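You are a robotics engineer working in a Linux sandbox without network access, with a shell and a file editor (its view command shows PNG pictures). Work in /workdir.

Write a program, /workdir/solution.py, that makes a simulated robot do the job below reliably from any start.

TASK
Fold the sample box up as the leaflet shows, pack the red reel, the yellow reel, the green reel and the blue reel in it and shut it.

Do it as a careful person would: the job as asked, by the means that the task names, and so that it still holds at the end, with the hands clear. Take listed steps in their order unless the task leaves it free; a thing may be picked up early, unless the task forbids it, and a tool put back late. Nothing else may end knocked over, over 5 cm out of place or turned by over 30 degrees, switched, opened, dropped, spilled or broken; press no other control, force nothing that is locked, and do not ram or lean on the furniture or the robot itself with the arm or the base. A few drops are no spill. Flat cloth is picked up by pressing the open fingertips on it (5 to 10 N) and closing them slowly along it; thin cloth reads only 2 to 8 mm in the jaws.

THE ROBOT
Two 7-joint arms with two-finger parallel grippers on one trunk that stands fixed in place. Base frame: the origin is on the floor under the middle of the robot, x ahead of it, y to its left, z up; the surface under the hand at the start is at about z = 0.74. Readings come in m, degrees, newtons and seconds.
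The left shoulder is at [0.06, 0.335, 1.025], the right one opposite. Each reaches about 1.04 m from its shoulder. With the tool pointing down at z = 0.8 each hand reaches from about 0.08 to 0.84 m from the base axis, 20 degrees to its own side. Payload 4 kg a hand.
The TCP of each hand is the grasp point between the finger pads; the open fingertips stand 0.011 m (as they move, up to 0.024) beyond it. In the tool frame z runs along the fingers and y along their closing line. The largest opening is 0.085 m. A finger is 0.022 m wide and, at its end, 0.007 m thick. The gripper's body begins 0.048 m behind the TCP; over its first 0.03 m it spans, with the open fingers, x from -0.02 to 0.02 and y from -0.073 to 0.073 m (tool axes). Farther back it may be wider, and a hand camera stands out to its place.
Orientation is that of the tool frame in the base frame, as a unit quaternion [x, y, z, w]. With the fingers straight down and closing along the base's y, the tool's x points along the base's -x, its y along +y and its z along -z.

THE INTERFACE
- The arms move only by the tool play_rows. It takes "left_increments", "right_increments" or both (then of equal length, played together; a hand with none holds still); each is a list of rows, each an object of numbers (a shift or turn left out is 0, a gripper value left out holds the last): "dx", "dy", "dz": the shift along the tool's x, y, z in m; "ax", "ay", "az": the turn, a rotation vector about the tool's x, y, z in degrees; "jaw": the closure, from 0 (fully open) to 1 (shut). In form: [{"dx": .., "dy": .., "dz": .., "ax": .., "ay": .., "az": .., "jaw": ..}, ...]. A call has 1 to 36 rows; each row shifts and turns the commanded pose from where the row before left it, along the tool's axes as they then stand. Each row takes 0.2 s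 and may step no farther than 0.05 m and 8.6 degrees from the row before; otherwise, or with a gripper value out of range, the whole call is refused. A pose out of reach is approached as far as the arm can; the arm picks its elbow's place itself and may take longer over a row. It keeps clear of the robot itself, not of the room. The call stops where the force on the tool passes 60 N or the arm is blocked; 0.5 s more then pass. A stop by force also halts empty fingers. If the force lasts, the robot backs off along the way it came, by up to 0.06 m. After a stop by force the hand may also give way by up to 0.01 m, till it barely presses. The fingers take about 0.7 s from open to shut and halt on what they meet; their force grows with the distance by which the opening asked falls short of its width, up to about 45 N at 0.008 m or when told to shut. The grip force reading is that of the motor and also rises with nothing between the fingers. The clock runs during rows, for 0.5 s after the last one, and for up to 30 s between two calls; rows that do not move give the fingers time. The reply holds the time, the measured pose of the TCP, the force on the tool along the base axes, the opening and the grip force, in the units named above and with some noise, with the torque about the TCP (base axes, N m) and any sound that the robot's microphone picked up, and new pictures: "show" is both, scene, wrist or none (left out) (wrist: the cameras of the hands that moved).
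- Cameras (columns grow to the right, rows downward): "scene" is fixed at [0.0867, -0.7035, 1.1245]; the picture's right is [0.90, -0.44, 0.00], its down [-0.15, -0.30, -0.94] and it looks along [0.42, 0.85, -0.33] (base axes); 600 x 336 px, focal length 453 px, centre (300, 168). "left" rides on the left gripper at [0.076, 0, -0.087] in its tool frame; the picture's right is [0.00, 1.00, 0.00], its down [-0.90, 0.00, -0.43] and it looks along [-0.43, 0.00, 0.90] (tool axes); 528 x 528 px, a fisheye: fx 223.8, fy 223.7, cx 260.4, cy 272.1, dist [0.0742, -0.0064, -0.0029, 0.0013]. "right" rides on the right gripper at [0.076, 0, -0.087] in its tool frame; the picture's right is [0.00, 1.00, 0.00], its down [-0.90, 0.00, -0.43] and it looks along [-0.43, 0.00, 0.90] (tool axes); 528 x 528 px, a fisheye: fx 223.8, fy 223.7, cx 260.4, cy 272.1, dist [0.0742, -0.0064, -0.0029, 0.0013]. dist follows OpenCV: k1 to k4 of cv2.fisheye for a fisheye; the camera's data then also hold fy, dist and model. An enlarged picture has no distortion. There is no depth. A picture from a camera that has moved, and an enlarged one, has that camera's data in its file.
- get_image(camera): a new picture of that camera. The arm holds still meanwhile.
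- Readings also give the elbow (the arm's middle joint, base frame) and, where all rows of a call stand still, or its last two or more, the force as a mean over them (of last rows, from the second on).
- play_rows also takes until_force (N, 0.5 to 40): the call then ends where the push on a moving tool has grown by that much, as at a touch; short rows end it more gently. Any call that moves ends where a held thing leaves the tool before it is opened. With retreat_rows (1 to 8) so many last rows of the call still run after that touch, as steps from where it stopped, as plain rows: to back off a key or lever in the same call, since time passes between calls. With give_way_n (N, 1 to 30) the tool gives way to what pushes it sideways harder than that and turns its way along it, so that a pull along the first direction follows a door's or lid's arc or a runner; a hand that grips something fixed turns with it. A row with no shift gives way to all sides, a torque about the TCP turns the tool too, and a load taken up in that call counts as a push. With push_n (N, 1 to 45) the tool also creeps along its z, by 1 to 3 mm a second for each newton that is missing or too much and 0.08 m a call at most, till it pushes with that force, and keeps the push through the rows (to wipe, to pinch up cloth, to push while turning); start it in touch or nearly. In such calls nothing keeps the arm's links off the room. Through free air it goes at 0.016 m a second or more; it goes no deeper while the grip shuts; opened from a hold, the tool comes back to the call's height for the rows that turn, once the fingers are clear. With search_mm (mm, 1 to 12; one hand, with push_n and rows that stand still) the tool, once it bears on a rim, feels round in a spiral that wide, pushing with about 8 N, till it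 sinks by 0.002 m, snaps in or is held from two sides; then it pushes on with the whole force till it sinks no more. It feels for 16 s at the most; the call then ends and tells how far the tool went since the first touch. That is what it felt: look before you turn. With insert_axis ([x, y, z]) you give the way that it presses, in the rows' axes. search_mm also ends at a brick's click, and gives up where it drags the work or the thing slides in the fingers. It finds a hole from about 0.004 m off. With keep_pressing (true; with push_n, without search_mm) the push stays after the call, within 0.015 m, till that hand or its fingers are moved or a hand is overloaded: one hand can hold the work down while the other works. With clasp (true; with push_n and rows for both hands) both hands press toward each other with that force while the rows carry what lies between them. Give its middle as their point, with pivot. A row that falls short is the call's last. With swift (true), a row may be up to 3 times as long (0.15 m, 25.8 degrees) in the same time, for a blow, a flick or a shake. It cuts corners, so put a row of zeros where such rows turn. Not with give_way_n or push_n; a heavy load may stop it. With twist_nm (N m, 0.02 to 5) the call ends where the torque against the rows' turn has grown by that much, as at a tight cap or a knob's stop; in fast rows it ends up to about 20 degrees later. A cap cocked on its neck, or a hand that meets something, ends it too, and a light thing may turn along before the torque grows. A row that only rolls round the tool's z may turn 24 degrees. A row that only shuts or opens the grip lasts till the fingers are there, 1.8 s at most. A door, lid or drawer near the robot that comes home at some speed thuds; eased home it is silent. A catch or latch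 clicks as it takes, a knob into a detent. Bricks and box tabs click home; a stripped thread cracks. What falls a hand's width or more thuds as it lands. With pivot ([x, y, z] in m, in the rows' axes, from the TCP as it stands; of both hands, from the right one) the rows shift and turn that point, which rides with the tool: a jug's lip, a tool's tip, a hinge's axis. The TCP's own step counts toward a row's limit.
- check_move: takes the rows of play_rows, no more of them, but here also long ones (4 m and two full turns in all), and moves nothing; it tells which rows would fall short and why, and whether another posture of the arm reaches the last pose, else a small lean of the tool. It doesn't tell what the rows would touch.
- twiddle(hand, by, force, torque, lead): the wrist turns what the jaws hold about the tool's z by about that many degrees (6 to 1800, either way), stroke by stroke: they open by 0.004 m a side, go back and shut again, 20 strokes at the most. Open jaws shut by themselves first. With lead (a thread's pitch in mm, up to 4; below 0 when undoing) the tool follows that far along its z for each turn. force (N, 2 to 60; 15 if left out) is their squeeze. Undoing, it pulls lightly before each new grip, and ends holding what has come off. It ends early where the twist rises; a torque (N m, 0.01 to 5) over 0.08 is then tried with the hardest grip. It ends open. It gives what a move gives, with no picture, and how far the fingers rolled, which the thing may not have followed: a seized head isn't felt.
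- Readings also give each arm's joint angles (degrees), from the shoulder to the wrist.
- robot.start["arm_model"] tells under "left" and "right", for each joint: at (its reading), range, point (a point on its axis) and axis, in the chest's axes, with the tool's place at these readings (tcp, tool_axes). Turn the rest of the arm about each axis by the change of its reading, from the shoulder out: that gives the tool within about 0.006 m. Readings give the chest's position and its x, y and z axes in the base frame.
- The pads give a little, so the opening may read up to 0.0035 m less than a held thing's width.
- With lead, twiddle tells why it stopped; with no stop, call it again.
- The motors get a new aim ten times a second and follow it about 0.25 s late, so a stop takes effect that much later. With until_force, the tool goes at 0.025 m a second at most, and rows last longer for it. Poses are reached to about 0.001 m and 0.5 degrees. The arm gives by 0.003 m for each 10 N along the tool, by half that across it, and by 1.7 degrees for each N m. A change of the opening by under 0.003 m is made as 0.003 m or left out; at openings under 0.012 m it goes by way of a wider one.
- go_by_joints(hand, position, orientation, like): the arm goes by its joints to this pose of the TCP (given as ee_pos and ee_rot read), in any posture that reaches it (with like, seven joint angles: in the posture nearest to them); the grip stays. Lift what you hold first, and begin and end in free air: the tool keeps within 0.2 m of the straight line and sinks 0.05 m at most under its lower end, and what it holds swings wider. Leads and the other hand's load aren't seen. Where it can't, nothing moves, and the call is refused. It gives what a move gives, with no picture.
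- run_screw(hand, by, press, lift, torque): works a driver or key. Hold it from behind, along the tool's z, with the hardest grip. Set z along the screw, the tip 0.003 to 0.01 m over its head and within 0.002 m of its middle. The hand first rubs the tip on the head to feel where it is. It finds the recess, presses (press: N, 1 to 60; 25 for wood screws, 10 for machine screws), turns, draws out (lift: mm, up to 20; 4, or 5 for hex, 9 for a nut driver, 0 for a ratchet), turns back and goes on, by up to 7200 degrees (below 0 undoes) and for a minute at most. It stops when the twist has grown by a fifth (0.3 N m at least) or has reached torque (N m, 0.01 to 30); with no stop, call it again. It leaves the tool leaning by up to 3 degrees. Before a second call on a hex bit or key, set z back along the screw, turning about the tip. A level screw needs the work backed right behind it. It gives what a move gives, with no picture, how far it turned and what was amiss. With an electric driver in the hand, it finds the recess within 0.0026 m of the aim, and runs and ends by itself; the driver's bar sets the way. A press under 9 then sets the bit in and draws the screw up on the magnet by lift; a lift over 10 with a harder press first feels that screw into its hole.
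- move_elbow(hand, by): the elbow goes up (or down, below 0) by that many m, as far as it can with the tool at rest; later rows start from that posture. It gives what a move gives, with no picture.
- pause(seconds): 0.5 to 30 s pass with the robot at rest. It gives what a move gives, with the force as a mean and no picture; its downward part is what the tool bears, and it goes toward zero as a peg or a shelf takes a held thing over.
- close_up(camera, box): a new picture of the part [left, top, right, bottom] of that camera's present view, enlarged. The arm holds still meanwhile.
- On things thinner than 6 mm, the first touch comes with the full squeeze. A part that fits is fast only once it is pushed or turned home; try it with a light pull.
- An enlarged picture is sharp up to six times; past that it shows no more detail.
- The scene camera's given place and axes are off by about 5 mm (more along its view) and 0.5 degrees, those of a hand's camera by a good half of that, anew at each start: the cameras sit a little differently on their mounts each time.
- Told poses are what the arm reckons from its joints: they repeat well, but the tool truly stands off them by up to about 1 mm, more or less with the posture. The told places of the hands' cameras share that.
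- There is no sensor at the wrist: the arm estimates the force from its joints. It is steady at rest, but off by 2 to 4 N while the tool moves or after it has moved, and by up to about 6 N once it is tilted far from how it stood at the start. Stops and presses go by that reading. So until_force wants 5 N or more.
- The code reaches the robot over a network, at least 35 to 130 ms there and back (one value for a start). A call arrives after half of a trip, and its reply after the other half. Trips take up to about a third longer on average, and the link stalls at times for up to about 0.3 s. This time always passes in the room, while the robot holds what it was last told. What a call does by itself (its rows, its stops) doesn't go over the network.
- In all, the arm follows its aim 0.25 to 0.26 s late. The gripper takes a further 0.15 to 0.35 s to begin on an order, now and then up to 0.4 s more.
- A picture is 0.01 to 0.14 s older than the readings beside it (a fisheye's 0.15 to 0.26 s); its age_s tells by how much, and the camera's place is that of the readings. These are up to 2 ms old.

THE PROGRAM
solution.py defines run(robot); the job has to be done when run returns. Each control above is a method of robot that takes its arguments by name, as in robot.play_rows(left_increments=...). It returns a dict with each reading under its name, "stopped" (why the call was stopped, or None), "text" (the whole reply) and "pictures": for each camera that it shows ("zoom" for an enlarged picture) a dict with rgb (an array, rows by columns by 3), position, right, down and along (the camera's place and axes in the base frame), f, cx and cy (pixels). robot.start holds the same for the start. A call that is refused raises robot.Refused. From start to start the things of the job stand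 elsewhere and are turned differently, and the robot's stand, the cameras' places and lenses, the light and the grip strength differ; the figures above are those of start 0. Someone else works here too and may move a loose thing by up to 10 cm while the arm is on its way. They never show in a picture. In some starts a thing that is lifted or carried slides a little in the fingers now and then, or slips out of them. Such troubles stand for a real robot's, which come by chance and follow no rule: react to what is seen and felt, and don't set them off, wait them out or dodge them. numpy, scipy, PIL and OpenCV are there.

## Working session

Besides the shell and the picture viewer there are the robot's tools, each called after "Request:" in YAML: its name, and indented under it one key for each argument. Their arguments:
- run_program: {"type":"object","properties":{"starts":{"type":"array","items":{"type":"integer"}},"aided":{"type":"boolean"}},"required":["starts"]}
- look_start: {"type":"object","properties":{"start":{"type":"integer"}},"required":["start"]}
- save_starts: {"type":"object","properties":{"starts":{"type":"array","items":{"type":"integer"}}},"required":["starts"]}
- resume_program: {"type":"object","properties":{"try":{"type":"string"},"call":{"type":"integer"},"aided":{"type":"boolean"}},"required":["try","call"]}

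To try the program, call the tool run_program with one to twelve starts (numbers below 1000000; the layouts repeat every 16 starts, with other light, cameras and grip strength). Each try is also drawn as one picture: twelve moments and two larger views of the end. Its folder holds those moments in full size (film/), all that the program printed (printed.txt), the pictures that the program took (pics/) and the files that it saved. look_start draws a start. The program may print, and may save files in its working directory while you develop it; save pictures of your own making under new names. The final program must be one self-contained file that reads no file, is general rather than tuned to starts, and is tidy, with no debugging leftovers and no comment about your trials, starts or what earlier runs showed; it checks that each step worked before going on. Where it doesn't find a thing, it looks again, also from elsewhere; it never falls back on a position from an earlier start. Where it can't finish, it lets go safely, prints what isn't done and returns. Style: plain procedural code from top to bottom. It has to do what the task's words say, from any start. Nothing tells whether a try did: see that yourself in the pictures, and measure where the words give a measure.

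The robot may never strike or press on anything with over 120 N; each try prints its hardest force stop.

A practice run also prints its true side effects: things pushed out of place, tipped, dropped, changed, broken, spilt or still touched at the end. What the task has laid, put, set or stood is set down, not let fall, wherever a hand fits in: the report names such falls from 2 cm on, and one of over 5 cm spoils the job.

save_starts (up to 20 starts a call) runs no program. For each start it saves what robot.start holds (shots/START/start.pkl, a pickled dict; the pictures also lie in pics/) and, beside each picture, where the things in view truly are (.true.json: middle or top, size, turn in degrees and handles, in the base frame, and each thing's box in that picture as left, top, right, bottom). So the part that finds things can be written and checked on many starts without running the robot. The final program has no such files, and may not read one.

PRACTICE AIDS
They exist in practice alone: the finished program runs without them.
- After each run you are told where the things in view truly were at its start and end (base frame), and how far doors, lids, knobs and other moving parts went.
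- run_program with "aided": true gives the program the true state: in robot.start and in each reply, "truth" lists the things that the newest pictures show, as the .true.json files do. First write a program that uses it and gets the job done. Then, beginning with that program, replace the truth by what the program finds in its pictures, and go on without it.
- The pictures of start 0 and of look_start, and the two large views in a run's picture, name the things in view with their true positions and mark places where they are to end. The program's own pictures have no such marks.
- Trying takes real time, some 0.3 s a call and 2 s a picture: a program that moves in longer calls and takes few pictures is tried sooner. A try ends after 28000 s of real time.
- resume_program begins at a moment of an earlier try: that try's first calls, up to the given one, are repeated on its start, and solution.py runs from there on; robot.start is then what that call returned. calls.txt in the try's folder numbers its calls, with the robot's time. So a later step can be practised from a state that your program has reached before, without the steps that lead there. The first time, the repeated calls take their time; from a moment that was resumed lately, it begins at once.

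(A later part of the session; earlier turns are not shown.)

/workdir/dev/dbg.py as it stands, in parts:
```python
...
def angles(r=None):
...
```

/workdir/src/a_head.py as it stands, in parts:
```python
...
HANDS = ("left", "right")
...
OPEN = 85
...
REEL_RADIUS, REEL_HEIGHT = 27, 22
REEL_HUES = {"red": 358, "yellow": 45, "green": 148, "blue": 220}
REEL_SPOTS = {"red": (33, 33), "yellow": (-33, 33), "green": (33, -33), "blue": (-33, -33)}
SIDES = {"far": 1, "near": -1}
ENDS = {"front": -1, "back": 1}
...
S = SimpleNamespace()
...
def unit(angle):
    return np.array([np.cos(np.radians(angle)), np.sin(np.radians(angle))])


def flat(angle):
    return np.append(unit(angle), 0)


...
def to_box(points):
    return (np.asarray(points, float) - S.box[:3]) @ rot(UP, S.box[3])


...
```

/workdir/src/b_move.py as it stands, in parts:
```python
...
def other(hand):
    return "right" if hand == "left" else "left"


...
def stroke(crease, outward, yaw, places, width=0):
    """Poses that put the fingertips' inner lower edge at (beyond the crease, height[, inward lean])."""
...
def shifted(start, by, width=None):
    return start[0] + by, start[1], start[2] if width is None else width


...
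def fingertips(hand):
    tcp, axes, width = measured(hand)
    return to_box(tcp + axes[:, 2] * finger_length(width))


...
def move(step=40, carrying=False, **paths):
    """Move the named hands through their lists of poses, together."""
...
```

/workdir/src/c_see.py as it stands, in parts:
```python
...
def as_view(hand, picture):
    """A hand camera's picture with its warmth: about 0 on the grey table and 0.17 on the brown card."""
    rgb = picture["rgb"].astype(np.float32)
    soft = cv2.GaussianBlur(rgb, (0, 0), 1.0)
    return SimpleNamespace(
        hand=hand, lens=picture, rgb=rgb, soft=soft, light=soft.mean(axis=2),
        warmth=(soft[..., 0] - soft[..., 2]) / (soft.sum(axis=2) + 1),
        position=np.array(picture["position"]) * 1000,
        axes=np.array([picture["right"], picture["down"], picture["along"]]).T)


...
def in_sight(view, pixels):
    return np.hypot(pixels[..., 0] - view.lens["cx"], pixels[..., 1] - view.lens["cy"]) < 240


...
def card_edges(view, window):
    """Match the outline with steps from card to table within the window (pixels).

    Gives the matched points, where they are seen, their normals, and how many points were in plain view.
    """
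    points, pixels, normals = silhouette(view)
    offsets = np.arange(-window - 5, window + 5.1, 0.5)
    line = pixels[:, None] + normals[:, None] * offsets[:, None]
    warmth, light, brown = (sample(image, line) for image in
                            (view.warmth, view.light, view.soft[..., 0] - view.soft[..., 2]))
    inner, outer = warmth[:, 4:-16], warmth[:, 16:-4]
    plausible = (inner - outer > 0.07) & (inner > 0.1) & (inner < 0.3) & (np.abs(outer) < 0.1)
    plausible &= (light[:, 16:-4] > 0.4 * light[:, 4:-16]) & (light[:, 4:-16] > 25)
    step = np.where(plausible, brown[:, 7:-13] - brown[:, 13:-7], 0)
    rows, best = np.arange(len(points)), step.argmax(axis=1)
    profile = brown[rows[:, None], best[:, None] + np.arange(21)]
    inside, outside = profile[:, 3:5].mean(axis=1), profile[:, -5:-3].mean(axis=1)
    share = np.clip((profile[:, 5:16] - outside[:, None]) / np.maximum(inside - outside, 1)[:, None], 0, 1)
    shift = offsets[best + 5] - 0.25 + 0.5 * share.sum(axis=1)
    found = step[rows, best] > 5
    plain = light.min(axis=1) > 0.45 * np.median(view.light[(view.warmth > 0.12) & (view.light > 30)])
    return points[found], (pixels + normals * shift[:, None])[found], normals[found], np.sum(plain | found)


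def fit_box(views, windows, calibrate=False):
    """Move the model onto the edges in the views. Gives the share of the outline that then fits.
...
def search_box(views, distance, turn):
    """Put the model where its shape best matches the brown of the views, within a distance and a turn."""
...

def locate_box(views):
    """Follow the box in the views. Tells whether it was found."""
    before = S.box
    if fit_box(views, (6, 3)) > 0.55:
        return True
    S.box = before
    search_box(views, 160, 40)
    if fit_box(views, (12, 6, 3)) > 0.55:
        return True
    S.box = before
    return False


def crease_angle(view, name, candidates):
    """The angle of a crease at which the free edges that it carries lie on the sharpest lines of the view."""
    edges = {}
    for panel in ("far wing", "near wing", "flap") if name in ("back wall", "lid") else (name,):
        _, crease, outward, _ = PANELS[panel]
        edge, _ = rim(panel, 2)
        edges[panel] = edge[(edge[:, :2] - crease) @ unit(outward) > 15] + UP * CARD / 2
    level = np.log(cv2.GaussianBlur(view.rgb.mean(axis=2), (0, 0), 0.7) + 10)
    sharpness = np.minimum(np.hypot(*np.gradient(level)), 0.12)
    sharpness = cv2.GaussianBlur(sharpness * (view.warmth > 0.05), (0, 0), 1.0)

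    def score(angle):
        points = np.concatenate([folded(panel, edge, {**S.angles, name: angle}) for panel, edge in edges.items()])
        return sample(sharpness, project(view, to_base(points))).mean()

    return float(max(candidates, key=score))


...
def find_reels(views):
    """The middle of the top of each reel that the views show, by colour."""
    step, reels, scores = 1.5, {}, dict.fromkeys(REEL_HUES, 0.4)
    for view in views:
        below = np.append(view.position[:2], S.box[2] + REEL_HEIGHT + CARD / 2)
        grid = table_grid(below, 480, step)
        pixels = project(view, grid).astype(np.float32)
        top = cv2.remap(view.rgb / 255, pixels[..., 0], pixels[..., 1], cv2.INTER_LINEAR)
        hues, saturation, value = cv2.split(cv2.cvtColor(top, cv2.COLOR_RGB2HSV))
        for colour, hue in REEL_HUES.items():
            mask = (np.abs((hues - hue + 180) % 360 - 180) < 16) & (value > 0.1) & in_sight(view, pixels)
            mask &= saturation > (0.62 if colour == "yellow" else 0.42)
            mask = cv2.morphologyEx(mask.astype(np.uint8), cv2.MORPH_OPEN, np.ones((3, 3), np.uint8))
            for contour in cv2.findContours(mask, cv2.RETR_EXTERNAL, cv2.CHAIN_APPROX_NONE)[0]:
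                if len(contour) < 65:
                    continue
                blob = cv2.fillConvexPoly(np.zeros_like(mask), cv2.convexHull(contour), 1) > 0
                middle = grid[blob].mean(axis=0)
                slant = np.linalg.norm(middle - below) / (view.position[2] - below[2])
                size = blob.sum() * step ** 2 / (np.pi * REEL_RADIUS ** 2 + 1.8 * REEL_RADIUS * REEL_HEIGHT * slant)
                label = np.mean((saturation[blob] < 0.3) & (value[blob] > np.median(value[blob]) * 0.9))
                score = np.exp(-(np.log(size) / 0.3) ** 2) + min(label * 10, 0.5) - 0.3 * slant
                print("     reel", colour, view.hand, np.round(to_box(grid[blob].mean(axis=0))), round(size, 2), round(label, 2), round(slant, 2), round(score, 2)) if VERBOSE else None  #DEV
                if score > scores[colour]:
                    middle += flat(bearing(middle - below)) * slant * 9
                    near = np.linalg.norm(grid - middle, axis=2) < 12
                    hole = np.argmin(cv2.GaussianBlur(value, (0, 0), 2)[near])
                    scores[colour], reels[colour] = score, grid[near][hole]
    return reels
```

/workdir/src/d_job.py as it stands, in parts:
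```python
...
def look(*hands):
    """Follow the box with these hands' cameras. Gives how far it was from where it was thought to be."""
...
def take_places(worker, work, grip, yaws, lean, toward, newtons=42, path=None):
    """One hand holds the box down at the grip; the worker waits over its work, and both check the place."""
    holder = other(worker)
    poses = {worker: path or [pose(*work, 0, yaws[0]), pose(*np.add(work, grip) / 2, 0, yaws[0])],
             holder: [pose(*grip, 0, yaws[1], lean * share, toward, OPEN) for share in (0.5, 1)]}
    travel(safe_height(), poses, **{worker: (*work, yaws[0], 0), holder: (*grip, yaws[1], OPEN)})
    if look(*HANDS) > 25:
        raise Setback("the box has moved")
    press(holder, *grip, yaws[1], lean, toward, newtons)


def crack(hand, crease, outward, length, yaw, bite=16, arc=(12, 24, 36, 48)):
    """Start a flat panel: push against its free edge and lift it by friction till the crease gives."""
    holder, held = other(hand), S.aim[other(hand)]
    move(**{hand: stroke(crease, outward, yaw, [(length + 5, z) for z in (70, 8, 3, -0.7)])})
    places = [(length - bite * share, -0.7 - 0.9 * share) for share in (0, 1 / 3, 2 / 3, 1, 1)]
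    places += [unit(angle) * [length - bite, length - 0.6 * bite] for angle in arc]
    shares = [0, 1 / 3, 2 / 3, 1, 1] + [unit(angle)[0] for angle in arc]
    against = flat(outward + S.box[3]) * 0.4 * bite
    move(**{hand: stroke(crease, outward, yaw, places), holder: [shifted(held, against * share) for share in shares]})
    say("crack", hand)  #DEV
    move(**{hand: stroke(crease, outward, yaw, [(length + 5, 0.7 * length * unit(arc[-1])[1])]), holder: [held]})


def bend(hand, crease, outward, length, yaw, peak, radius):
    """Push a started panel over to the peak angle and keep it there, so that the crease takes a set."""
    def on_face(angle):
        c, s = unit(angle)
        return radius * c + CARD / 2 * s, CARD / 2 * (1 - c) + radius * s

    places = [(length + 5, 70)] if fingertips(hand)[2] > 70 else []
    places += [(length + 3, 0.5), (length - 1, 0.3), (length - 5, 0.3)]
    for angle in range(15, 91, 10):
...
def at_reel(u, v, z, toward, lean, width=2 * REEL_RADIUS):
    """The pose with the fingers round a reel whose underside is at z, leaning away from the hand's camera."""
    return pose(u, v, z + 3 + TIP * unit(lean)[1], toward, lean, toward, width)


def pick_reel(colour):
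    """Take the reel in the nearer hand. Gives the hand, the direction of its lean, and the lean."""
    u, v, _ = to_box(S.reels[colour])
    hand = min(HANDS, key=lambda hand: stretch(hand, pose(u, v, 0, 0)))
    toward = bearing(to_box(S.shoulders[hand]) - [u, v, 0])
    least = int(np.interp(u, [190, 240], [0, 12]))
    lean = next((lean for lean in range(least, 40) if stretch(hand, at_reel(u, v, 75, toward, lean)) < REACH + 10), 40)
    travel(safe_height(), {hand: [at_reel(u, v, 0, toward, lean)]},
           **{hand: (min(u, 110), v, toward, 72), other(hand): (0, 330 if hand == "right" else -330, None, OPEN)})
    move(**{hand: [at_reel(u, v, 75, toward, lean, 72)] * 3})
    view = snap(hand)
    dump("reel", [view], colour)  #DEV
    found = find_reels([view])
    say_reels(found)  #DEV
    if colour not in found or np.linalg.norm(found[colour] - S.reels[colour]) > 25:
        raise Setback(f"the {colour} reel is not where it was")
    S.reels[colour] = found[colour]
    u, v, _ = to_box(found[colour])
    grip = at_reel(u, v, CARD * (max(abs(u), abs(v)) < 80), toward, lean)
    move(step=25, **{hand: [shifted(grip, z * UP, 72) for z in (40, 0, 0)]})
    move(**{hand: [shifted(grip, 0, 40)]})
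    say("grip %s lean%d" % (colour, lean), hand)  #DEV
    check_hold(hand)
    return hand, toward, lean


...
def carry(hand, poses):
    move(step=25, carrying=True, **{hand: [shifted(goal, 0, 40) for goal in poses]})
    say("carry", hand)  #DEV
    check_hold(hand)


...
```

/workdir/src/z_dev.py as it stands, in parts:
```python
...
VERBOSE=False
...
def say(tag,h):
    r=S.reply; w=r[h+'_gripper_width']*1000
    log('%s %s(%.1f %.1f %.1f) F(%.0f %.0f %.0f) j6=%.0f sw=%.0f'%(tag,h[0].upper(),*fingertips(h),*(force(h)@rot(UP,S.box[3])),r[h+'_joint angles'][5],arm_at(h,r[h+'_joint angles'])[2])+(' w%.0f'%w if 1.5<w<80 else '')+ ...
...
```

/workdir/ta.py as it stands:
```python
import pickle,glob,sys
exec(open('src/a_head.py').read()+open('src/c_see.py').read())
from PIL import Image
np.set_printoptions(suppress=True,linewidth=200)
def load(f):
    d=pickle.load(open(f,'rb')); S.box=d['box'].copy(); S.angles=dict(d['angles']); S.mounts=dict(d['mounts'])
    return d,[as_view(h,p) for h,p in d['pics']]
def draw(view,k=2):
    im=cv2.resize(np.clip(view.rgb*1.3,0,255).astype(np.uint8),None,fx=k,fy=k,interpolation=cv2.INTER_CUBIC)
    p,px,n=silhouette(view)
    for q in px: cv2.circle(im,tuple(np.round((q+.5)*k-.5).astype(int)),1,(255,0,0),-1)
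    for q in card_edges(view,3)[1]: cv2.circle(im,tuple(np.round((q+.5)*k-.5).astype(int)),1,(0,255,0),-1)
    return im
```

```bash
cd /workdir && python - <<'E'
import re
p='src/c_see.py'; s=open(p).read()
s=s.replace('''    soft = cv2.GaussianBlur(rgb, (0, 0), 1.0)
    return SimpleNamespace(
        hand=hand, lens=picture, rgb=rgb, soft=soft, light=soft.mean(axis=2),
''','''    soft = cv2.GaussianBlur(rgb, (0, 0), 1.0)
    light = soft.mean(axis=2)
    return SimpleNamespace(
        hand=hand, lens=picture, rgb=rgb, soft=soft, light=light, bright=np.percentile(light[light > 15], 75),
''')
s=s.replace('''    plain = light.min(axis=1) > 0.45 * np.median(view.light[(view.warmth > 0.12) & (view.light > 30)])
''','''    plain = light.min(axis=1) > 0.45 * view.bright
''')
s=s.replace('''    sharpness = np.minimum(np.hypot(*np.gradient(level)), 0.12)
''','''    sharpness = np.minimum(np.hypot(*np.gradient(level)) + 2.5 * np.hypot(*np.gradient(view.warmth)), 0.14)
''')
s=s.replace('''            mask = (np.abs((hues - hue + 180) % 360 - 180) < 16) & (value > 0.1) & in_sight(view, pixels)
            mask &= saturation > (0.62 if colour == "yellow" else 0.42)
''','''            pure, light = (0.62, 0.9) if colour == "yellow" else (0.4, 0.4)
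            mask = (np.abs((hues - hue + 180) % 360 - 180) < 16) & in_sight(view, pixels)
            mask &= (saturation > pure) & (value > light * view.bright / 255)
''')
s=s.replace("if score > scores[colour]:","if score > scores[colour] and label > 0.02:")
s=s.replace("dict.fromkeys(REEL_HUES, 0.4)","dict.fromkeys(REEL_HUES, 0.5)")
open(p,'w').write(s)
p='src/a_head.py'; s=open(p).read()
s=s.replace('{"red": 358, "yellow": 45, "green": 148, "blue": 220}','{"red": 0, "yellow": 45, "green": 145, "blue": 218}')
open(p,'w').write(s)
E
cat > te.py <<'E'
exec(open('/workdir/ta.py').read()); VERBOSE=False
what=sys.argv[1]; fs=sorted(sum((glob.glob(g) for g in sys.argv[2:]),[]))
for f in fs:
    d,views=load(f)
    if what=='reel':
        r=find_reels(views); o=[]
        for c,p in r.items():
            t=d['things'].get(c+' reel'); e=np.linalg.norm(p[:2]-1000*np.array(t['centre'][:2])) if t else -1
            o.append(c[0]+('' if 0<=e<4 else '!%.0f'%e))
        if '!' in ''.join(o) or (d['extra'] and d['extra'] not in r): print(f[5:],d['extra'],' '.join(o))
    if what=='fit':
        b=S.box.copy(); o=[]
        for vs in ([views] if len(views)==1 else [views,views[:1],views[1:]]):
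            S.box=b.copy(); sh=fit_box(vs,(6,3)); e=S.box-d['true']['box']; o.append('%.2f(%d) %.1f %.1f'%(sh,S.last_fit[1],np.hypot(*e[:2]),e[3]))
        w=[]
        for dx,dy,dr in((40,0,0),(0,40,0),(-25,-25,8),(0,-80,0),(0,0,15)):
            S.box=b+[dx,dy,0,dr]; sh=fit_box(views,(6,3)); w.append('%.2f'%sh)
        print(f[5:],' | '.join(o),' wrong',*w)
    if what=='angle':
        a=S.angles
        if a['lid']>0: continue
        if a['back wall']>0: names=['back wall']
        elif a['flap']>0: names=['far wing','near wing','flap']
        elif a['front wall']>0 or to_box(views[0].position)[1]>50 or a['far side']+a['near side']==0: continue
        else: names=['far side','near side']+[f"{side} {end} ear" for side in SIDES for end in ENDS]
        for _ in range(2):
            for n in names: S.angles[n]=crease_angle(views[0],n,np.arange(-10 if 'ear' not in n[-3:] else -40,120,1.))
            locate_box(views)
        print(f[5:],' '.join('%s:%.0f/%.0f'%(''.join(w[0] for w in n.split()).upper(),S.angles[n],d['true'].get(n,-99)) for n in names))
E
python te.py reel 'runs/05[5-9]*/d*reel*.pkl' 'runs/05[5-9]*/d*packed.pkl' 'runs/05[5-9]*/d*survey.pkl'; python te.py angle 'runs/05[4-9]*/d*inspect.pkl'
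```

```text
059_start1/d032_reel.pkl yellow 
059_start1/d035_reels.pkl yellow r g b
059_start13/d024_reel.pkl yellow r
054_start0/d004_inspect.pkl FS:92/94 NS:92/92 FFE:-37/-37 FBE:-37/-37 NFE:-31/-31 NBE:-29/-31
054_start0/d009_inspect.pkl FS:91/92 NS:92/92 FFE:90/87 FBE:85/87 NFE:90/88 NBE:86/88
055_start0/d006_inspect.pkl FW:94/95 NW:98/96 F:73/72
056_start0/d002_inspect.pkl BW:22/22
056_start0/d004_inspect.pkl BW:35/36
057_start0/d002_inspect.pkl BW:23/23
057_start0/d004_inspect.pkl BW:35/36
059_start1/d004_inspect.pkl FS:91/93 NS:90/91 FFE:-33/-33 FBE:-32/-33 NFE:-27/-27 NBE:-25/-27
059_start1/d009_inspect.pkl FS:90/92 NS:91/91 FFE:90/87 FBE:85/86 NFE:90/87 NBE:85/87
059_start1/d011_inspect.pkl FS:88/90 NS:90/90 FFE:97/90 FBE:87/86 NFE:95/90 NBE:87/87
059_start1/d016_inspect.pkl FW:94/96 NW:95/96 F:75/76
059_start1/d018_inspect.pkl BW:22/23
059_start1/d020_inspect.pkl BW:30/32
059_start1/d030_inspect.pkl BW:31/32
059_start1/d033_inspect.pkl BW:31/32
059_start1/d043_inspect.pkl BW:31/32
059_start12/d005_inspect.pkl FS:6/0 NS:90/90 FFE:-1/0 FBE:1/0 NFE:97/-25 NBE:-23/-25
059_start12/d010_inspect.pkl FS:5/0 NS:90/91 FFE:-1/0 FBE:1/0 NFE:90/87 NBE:85/86
059_start12/d012_inspect.pkl FS:3/0 NS:91/91 FFE:0/0 FBE:0/0 NFE:89/87 NBE:86/86
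059_start12/d014_inspect.pkl FS:5/0 NS:90/91 FFE:-1/0 FBE:1/0 NFE:89/87 NBE:85/86
059_start12/d016_inspect.pkl FS:5/0 NS:90/91 FFE:-1/0 FBE:1/0 NFE:89/87 NBE:85/86
059_start12/d018_inspect.pkl FS:4/0 NS:90/91 FFE:0/0 FBE:0/0 NFE:89/87 NBE:85/86
059_start13/d004_inspect.pkl FS:93/94 NS:89/90 FFE:-37/-38 FBE:-38/-38 NFE:-21/-22 NBE:-22/-22
059_start13/d009_inspect.pkl FS:91/92 NS:90/90 FFE:89/87 FBE:86/87 NFE:90/88 NBE:87/87
059_start13/d011_inspect.pkl FS:88/91 NS:91/90 FFE:97/90 FBE:87/86 NFE:95/90 NBE:87/87
059_start13/d015_inspect.pkl FW:95/96 NW:94/95 F:75/75
059_start13/d017_inspect.pkl BW:22/23
059_start13/d019_inspect.pkl BW:29/32
059_start13/d025_inspect.pkl BW:32/32
059_start13/d036_inspect.pkl BW:31/32
```

```bash
cd /workdir && python te.py fit 'runs/059*/d0[0-2]*look.pkl' 'runs/059*/d0[3-4]*look.pkl' 'runs/059_start1/d*inspect.pkl' 'runs/059_start1/d*packed.pkl' | sed 's/059_start//; s/.pkl//'
```

```text
1/d002_look 0.99(396) 1.0 0.3 | 0.99(214) 1.5 0.2 | 0.99(181) 0.5 0.3  wrong 0.15 0.46 0.30 0.20 0.19
1/d003_look 0.92(429) 0.5 0.1 | 0.98(191) 0.6 0.1 | 0.87(238) 0.4 0.1  wrong 0.17 0.49 0.31 0.32 0.12
1/d004_inspect 0.82(189) 1.1 -0.3  wrong 0.12 0.45 0.01 0.19 0.22
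1/d005_look 0.83(464) 0.4 -0.4 | 0.77(250) 1.3 -0.4 | 0.88(215) 0.4 -0.4  wrong 0.19 0.53 0.08 0.03 0.14
1/d006_look 0.89(464) 0.7 -0.3 | 0.88(222) 1.7 -0.2 | 0.87(242) 0.3 -0.4  wrong 0.21 0.51 0.27 0.04 0.23
1/d007_look 0.90(424) 0.7 -0.3 | 0.97(236) 1.6 -0.3 | 0.89(191) 0.6 -0.3  wrong 0.11 0.68 0.10 0.09 0.15
1/d008_look 0.94(415) 0.4 -0.4 | 0.98(242) 0.8 -0.5 | 0.95(175) 0.8 -0.3  wrong 0.17 0.60 0.28 0.12 0.27
1/d009_inspect 1.00(201) 0.6 -0.3  wrong 0.58 0.49 0.55 0.13 0.22
1/d010_look 0.97(299) 0.2 -0.3 | 0.99(180) 0.8 -0.4 | 1.00(117) 0.7 -0.5  wrong 0.17 0.28 0.80 0.15 0.15
1/d011_inspect 0.66(197) 0.9 -0.4  wrong 0.20 0.33 0.00 0.08 0.18
1/d012_look 0.93(132) 1.9 -0.8  wrong 0.26 0.79 0.00 0.05 0.33
1/d013_look 0.97(435) 0.3 0.3 | 1.00(240) 1.5 0.3 | 0.93(198) 0.6 0.3  wrong 0.28 0.51 0.42 0.35 0.40
1/d014_look 0.98(467) 0.9 -0.2 | 0.99(237) 1.6 -0.3 | 0.99(235) 0.9 -0.3  wrong 0.32 0.58 0.37 0.12 0.40
1/d015_look 0.95(224) 1.0 -0.4 | 0.97(68) 2.1 -0.2 | 0.97(155) 0.3 -0.3  wrong 0.18 0.22 0.06 0.06 0.07
1/d016_inspect 0.99(181) 1.1 -0.1  wrong 0.08 0.39 0.03 0.20 0.21
1/d017_look 0.95(354) 0.9 -0.5 | 0.87(141) 1.8 0.2 | 0.98(224) 0.6 -0.5  wrong 0.15 0.66 0.06 0.16 0.15
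1/d018_inspect 0.98(266) 1.1 -0.2  wrong 0.25 0.43 0.20 0.32 0.32
1/d019_look 0.96(438) 1.4 -0.5 | 0.96(209) 1.0 0.2 | 0.98(222) 1.5 -0.5  wrong 0.23 0.57 0.13 0.25 0.34
1/d020_inspect 0.80(299) 1.1 -0.2  wrong 0.22 0.41 0.32 0.25 0.36
1/d023_look 0.73(207) 0.8 -0.5 | 0.91(54) 2.8 -0.8 | 0.84(159) 4.5 -1.0  wrong 0.41 0.35 0.52 0.19 0.81
1/d024_packed 0.99(163) 1.6 -0.1  wrong 0.30 0.68 0.17 0.19 0.32
1/d026_look 0.73(201) 0.8 -0.2 | 1.00(40) 3.9 -0.6 | 0.85(158) 4.0 -1.0  wrong 0.48 0.41 0.40 0.23 0.80
1/d027_packed 0.99(170) 1.4 -0.3  wrong 0.23 0.50 0.30 0.12 0.32
1/d029_look 0.70(201) 0.1 -0.3 | 0.96(52) 5.1 0.6 | 0.84(158) 4.1 -1.0  wrong 0.39 0.31 0.55 0.19 0.75
1/d030_inspect 0.99(218) 1.8 -0.3  wrong 0.24 0.76 0.08 0.19 0.43
1/d033_inspect 0.98(220) 1.3 -0.3  wrong 0.24 0.77 0.08 0.19 0.42
1/d038_look 0.98(254) 0.5 -0.4 | 0.95(186) 0.9 -0.6 | 1.00(67) 1.1 -0.2  wrong 0.18 0.43 0.15 0.21 0.49
1/d039_packed 0.98(174) 1.5 -0.3  wrong 0.01 0.59 0.07 0.16 0.28
1/d041_look 0.97(223) 0.4 -0.3 | 0.98(186) 0.9 -0.6 | 0.93(37) 3.2 -0.2  wrong 0.18 0.42 0.04 0.05 0.50
1/d042_packed 0.99(169) 0.9 -0.3  wrong 0.00 0.54 0.01 0.15 0.23
1/d043_inspect 1.00(223) 2.2 -0.3  wrong 0.25 0.76 0.06 0.19 0.43
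1/d044_look 0.98(416) 1.4 -0.1 | 0.98(262) 2.8 0.7 | 0.97(157) 1.0 -0.3  wrong 0.41 0.60 0.36 0.43 0.43
1/d045_inspect 0.78(265) 1.9 -0.3  wrong 0.37 0.26 0.19 0.05 0.55
12/d002_look 0.99(396) 0.8 -0.0 | 1.00(248) 0.7 -0.0 | 0.96(150) 1.1 -0.1  wrong 0.13 0.46 0.58 0.33 0.09
12/d003_look 0.91(353) 1.2 -0.1 | 0.80(167) 2.7 -0.1 | 0.98(185) 1.2 -0.1  wrong 0.25 0.68 0.24 0.22 0.08
12/d004_look 0.58(424) 0.4 -0.4 | 0.69(184) 0.7 -0.3 | 0.48(239) 0.6 -0.3  wrong 0.19 0.20 0.08 0.02 0.08
12/d006_look 0.65(473) 0.8 -0.6 | 0.77(250) 1.1 -0.6 | 0.54(223) 0.5 -0.5  wrong 0.32 0.32 0.21 0.04 0.10
12/d007_look 0.70(473) 0.4 -0.5 | 0.57(212) 0.3 -0.5 | 0.83(260) 0.7 -0.6  wrong 0.29 0.32 0.18 0.15 0.14
12/d008_look 0.66(411) 1.1 -0.6 | 0.50(206) 1.1 -0.5 | 0.84(204) 1.3 -0.6  wrong 0.24 0.34 0.07 0.08 0.14
12/d009_look 0.71(435) 1.1 0.3 | 0.83(236) 1.4 0.4 | 0.53(200) 0.3 0.3  wrong 0.27 0.39 0.17 0.14 0.18
12/d011_look 0.70(451) 0.6 0.4 | 0.55(205) 0.5 0.4 | 0.87(243) 0.9 0.3  wrong 0.30 0.30 0.19 0.14 0.14
12/d013_look 0.72(449) 0.3 0.4 | 0.57(203) 0.5 0.3 | 0.87(246) 0.6 0.3  wrong 0.29 0.32 0.17 0.15 0.14
12/d015_look 0.71(449) 0.8 0.4 | 0.56(203) 0.3 0.3 | 0.86(246) 0.9 0.3  wrong 0.30 0.32 0.23 0.16 0.14
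12/d017_look 0.71(444) 0.7 0.3 | 0.56(203) 0.2 0.3 | 0.86(244) 1.1 0.2  wrong 0.29 0.31 0.20 0.17 0.13
13/d002_look 0.98(407) 0.9 0.2 | 0.99(220) 1.5 0.2 | 0.98(188) 0.4 0.3  wrong 0.17 0.54 0.27 0.22 0.18
13/d003_look 0.92(438) 0.8 -0.0 | 0.97(193) 1.2 0.0 | 0.87(249) 0.3 0.0  wrong 0.16 0.54 0.09 0.35 0.11
13/d005_look 0.83(470) 0.8 -0.1 | 0.79(247) 1.4 -0.1 | 0.86(225) 0.2 -0.1  wrong 0.20 0.52 0.11 0.02 0.11
13/d006_look 0.87(475) 0.7 -0.1 | 0.86(232) 0.6 -0.0 | 0.90(242) 1.0 -0.2  wrong 0.20 0.50 0.25 0.04 0.20
13/d007_look 0.91(425) 1.5 0.0 | 0.96(226) 1.6 0.1 | 0.88(199) 1.1 -0.2  wrong 0.13 0.59 0.09 0.08 0.13
13/d008_look 0.97(436) 0.7 -0.0 | 0.98(246) 0.9 -0.0 | 0.96(191) 0.2 -0.0  wrong 0.17 0.64 0.22 0.19 0.24
13/d010_look 0.99(300) 0.5 -0.2 | 0.98(182) 0.6 -0.1 | 1.00(120) 0.3 -0.2  wrong 0.16 0.22 0.69 0.13 0.17
13/d012_look 0.99(492) 1.2 -0.3 | 1.00(267) 0.9 0.0 | 0.98(236) 1.8 -0.6  wrong 0.34 0.55 0.47 0.10 0.41
13/d013_look 0.98(515) 0.8 0.3 | 0.98(251) 1.3 0.2 | 1.00(270) 0.5 0.1  wrong 0.36 0.59 0.39 0.26 0.45
13/d014_look 0.94(223) 0.3 0.3 | 0.97(68) 0.4 0.2 | 0.93(153) 1.2 0.3  wrong 0.17 0.22 0.04 0.17 0.07
13/d016_look 0.94(362) 1.5 -0.1 | 0.89(134) 2.4 0.8 | 0.98(227) 1.5 -0.2  wrong 0.13 0.58 0.06 0.16 0.13
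13/d018_look 0.94(432) 1.1 0.1 | 0.99(211) 2.6 0.8 | 0.93(227) 0.9 0.0  wrong 0.22 0.49 0.12 0.17 0.29
13/d022_look 0.76(220) 1.2 0.3 | 0.97(61) 0.6 0.5 | 0.85(157) 4.1 -0.4  wrong 0.40 0.39 0.61 0.30 0.80
13/d028_look 0.77(218) 0.8 0.5 | 0.97(63) 1.7 0.7 | 0.82(158) 3.9 -0.9  wrong 0.38 0.40 0.64 0.23 0.75
13/d031_look 0.77(215) 1.6 -0.8 | 0.78(60) 2.7 0.4 | 0.81(156) 3.9 -0.9  wrong 0.36 0.40 0.43 0.27 0.75
13/d034_look 0.92(246) 3.5 -0.1 | 0.97(198) 3.6 0.3 | 0.96(48) 2.4 -0.2  wrong 0.06 0.46 0.15 0.40 0.34
13/d037_look 0.96(393) 0.9 0.1 | 0.98(237) 4.3 0.7 | 0.98(153) 0.6 -0.2  wrong 0.32 0.59 0.20 0.43 0.47
```

```bash
cd /workdir && python - <<'E'
p='src/c_see.py'; s=open(p).read()
a=s.index('def locate_box'); b=s.index('def crease_angle')
s=s[:a]+'''def locate_box(views):
    """Follow the box in the views, and search for it unless it fits well where it was. Tells whether it was found."""
    before = S.box
    share = fit_box(views, (6, 3))
    if share < 0.9:
        followed, S.box = S.box, before
        search_box(views, 160, 40)
        searched = fit_box(views, (12, 6, 3))
        share, S.box = (searched, S.box) if searched > share + 0.05 else (share, followed)
    if share < 0.5:
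        S.box = before
    return share >= 0.5


'''+s[b:]
open(p,'w').write(s)
E
cat >> te.py <<'E'
    if what=='loc':
        import time
        b=S.box.copy(); w=[]; t0=time.time()
        for dx,dy,dr in((0,0,0),(12,0,0),(0,20,0),(0,40,0),(-25,-25,8),(50,-80,-10),(0,0,15)):
            S.box=b+[dx,dy,0,dr]; ok=locate_box(views); e=S.box-d['true']['box']
            w.append('.' if ok and np.hypot(*e[:2])<4 and abs(e[3])<1.5 else 'no' if not ok else '!%.0f/%.0f'%(np.hypot(*e[:2]),e[3]))
        if set(w)!={'.'}: print(f[5:],*w,'%.1fs'%((time.time()-t0)/7),flush=True)
E
(python te.py loc 'runs/059_start1/d*look.pkl' 'runs/059_start1/d*inspect.pkl' 'runs/059_start1/d*packed.pkl' > pics/o1.txt &  python te.py loc 'runs/059_start1[23]/d*look.pkl' > pics/o2.txt; wait); cat pics/o1.txt pics/o2.txt
```

```text
059_start1/d004_inspect.pkl . . . . . !8/-2 . 0.2s
059_start1/d012_look.pkl . . . . . no . 0.2s
059_start1/d018_inspect.pkl . . . . . no . 0.2s
059_start1/d020_inspect.pkl . . !16/-0 . !21/-0 no . 0.2s
059_start1/d023_look.pkl . . . no !6/3 no . 0.4s
059_start1/d026_look.pkl . . . no no . . 0.4s
059_start1/d038_look.pkl . . . . . no . 0.2s
059_start1/d041_look.pkl . . . . . no . 0.2s
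059_start13/d022_look.pkl . . . no !2/2 no . 0.4s
059_start13/d028_look.pkl . . . . . no . 0.3s
```

```bash
cd /workdir && python - <<'E'
p='src/d_job.py'; s=open(p).read()
a=s.index('def crack('); b=s.index('def bend(')
s=s[:a]+'''def crack(hand, crease, outward, length, yaw, bite=16, arc=(12, 24, 36, 48)):
    """Start a flat panel: push against its free edge and lift it by friction till the crease gives."""
    holder, held = other(hand), S.aim[other(hand)]
    against = flat(outward + S.box[3]) * 0.4 * bite

    def push(places, shares):
        move(**{hand: stroke(crease, outward, yaw, places), holder: [shifted(held, against * share) for share in shares]})

    low = -1
    move(**{hand: stroke(crease, outward, yaw, [(length + 5, z) for z in (70, 8, 3, low)])})
    for share in (0.2, 0.6, 1):
        push([(length - bite * share, low)] * 2, [share] * 2)
        say("  bite", hand)  #DEV
        low -= np.clip(fingertips(hand)[2] + 0.5, 0, 2.5) * (share < 1)
    push([((length - bite) * c, (length - 0.6 * bite) * s + low * (1 - s)) for c, s in map(unit, arc)],
         [unit(angle)[0] for angle in arc])
    say("crack", hand)  #DEV
    push([(length + 5, 0.7 * length * unit(arc[-1])[1])], [0])


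'''+s[b:]
s=s.replace('''        look(*HANDS)
        carry(hand, [at_reel(sign * 135''','''        look(*HANDS)
        carry(hand, [at_reel(sign * 135''')
s=s.replace("other(hand): (0, 330 if hand == \"right\" else -330, None, OPEN)})","other(hand): (0, 300 if hand == \"right\" else -280, 0, OPEN)})")
open(p,'w').write(s)
E
./mk2 dev
```

```text
(no output)
```

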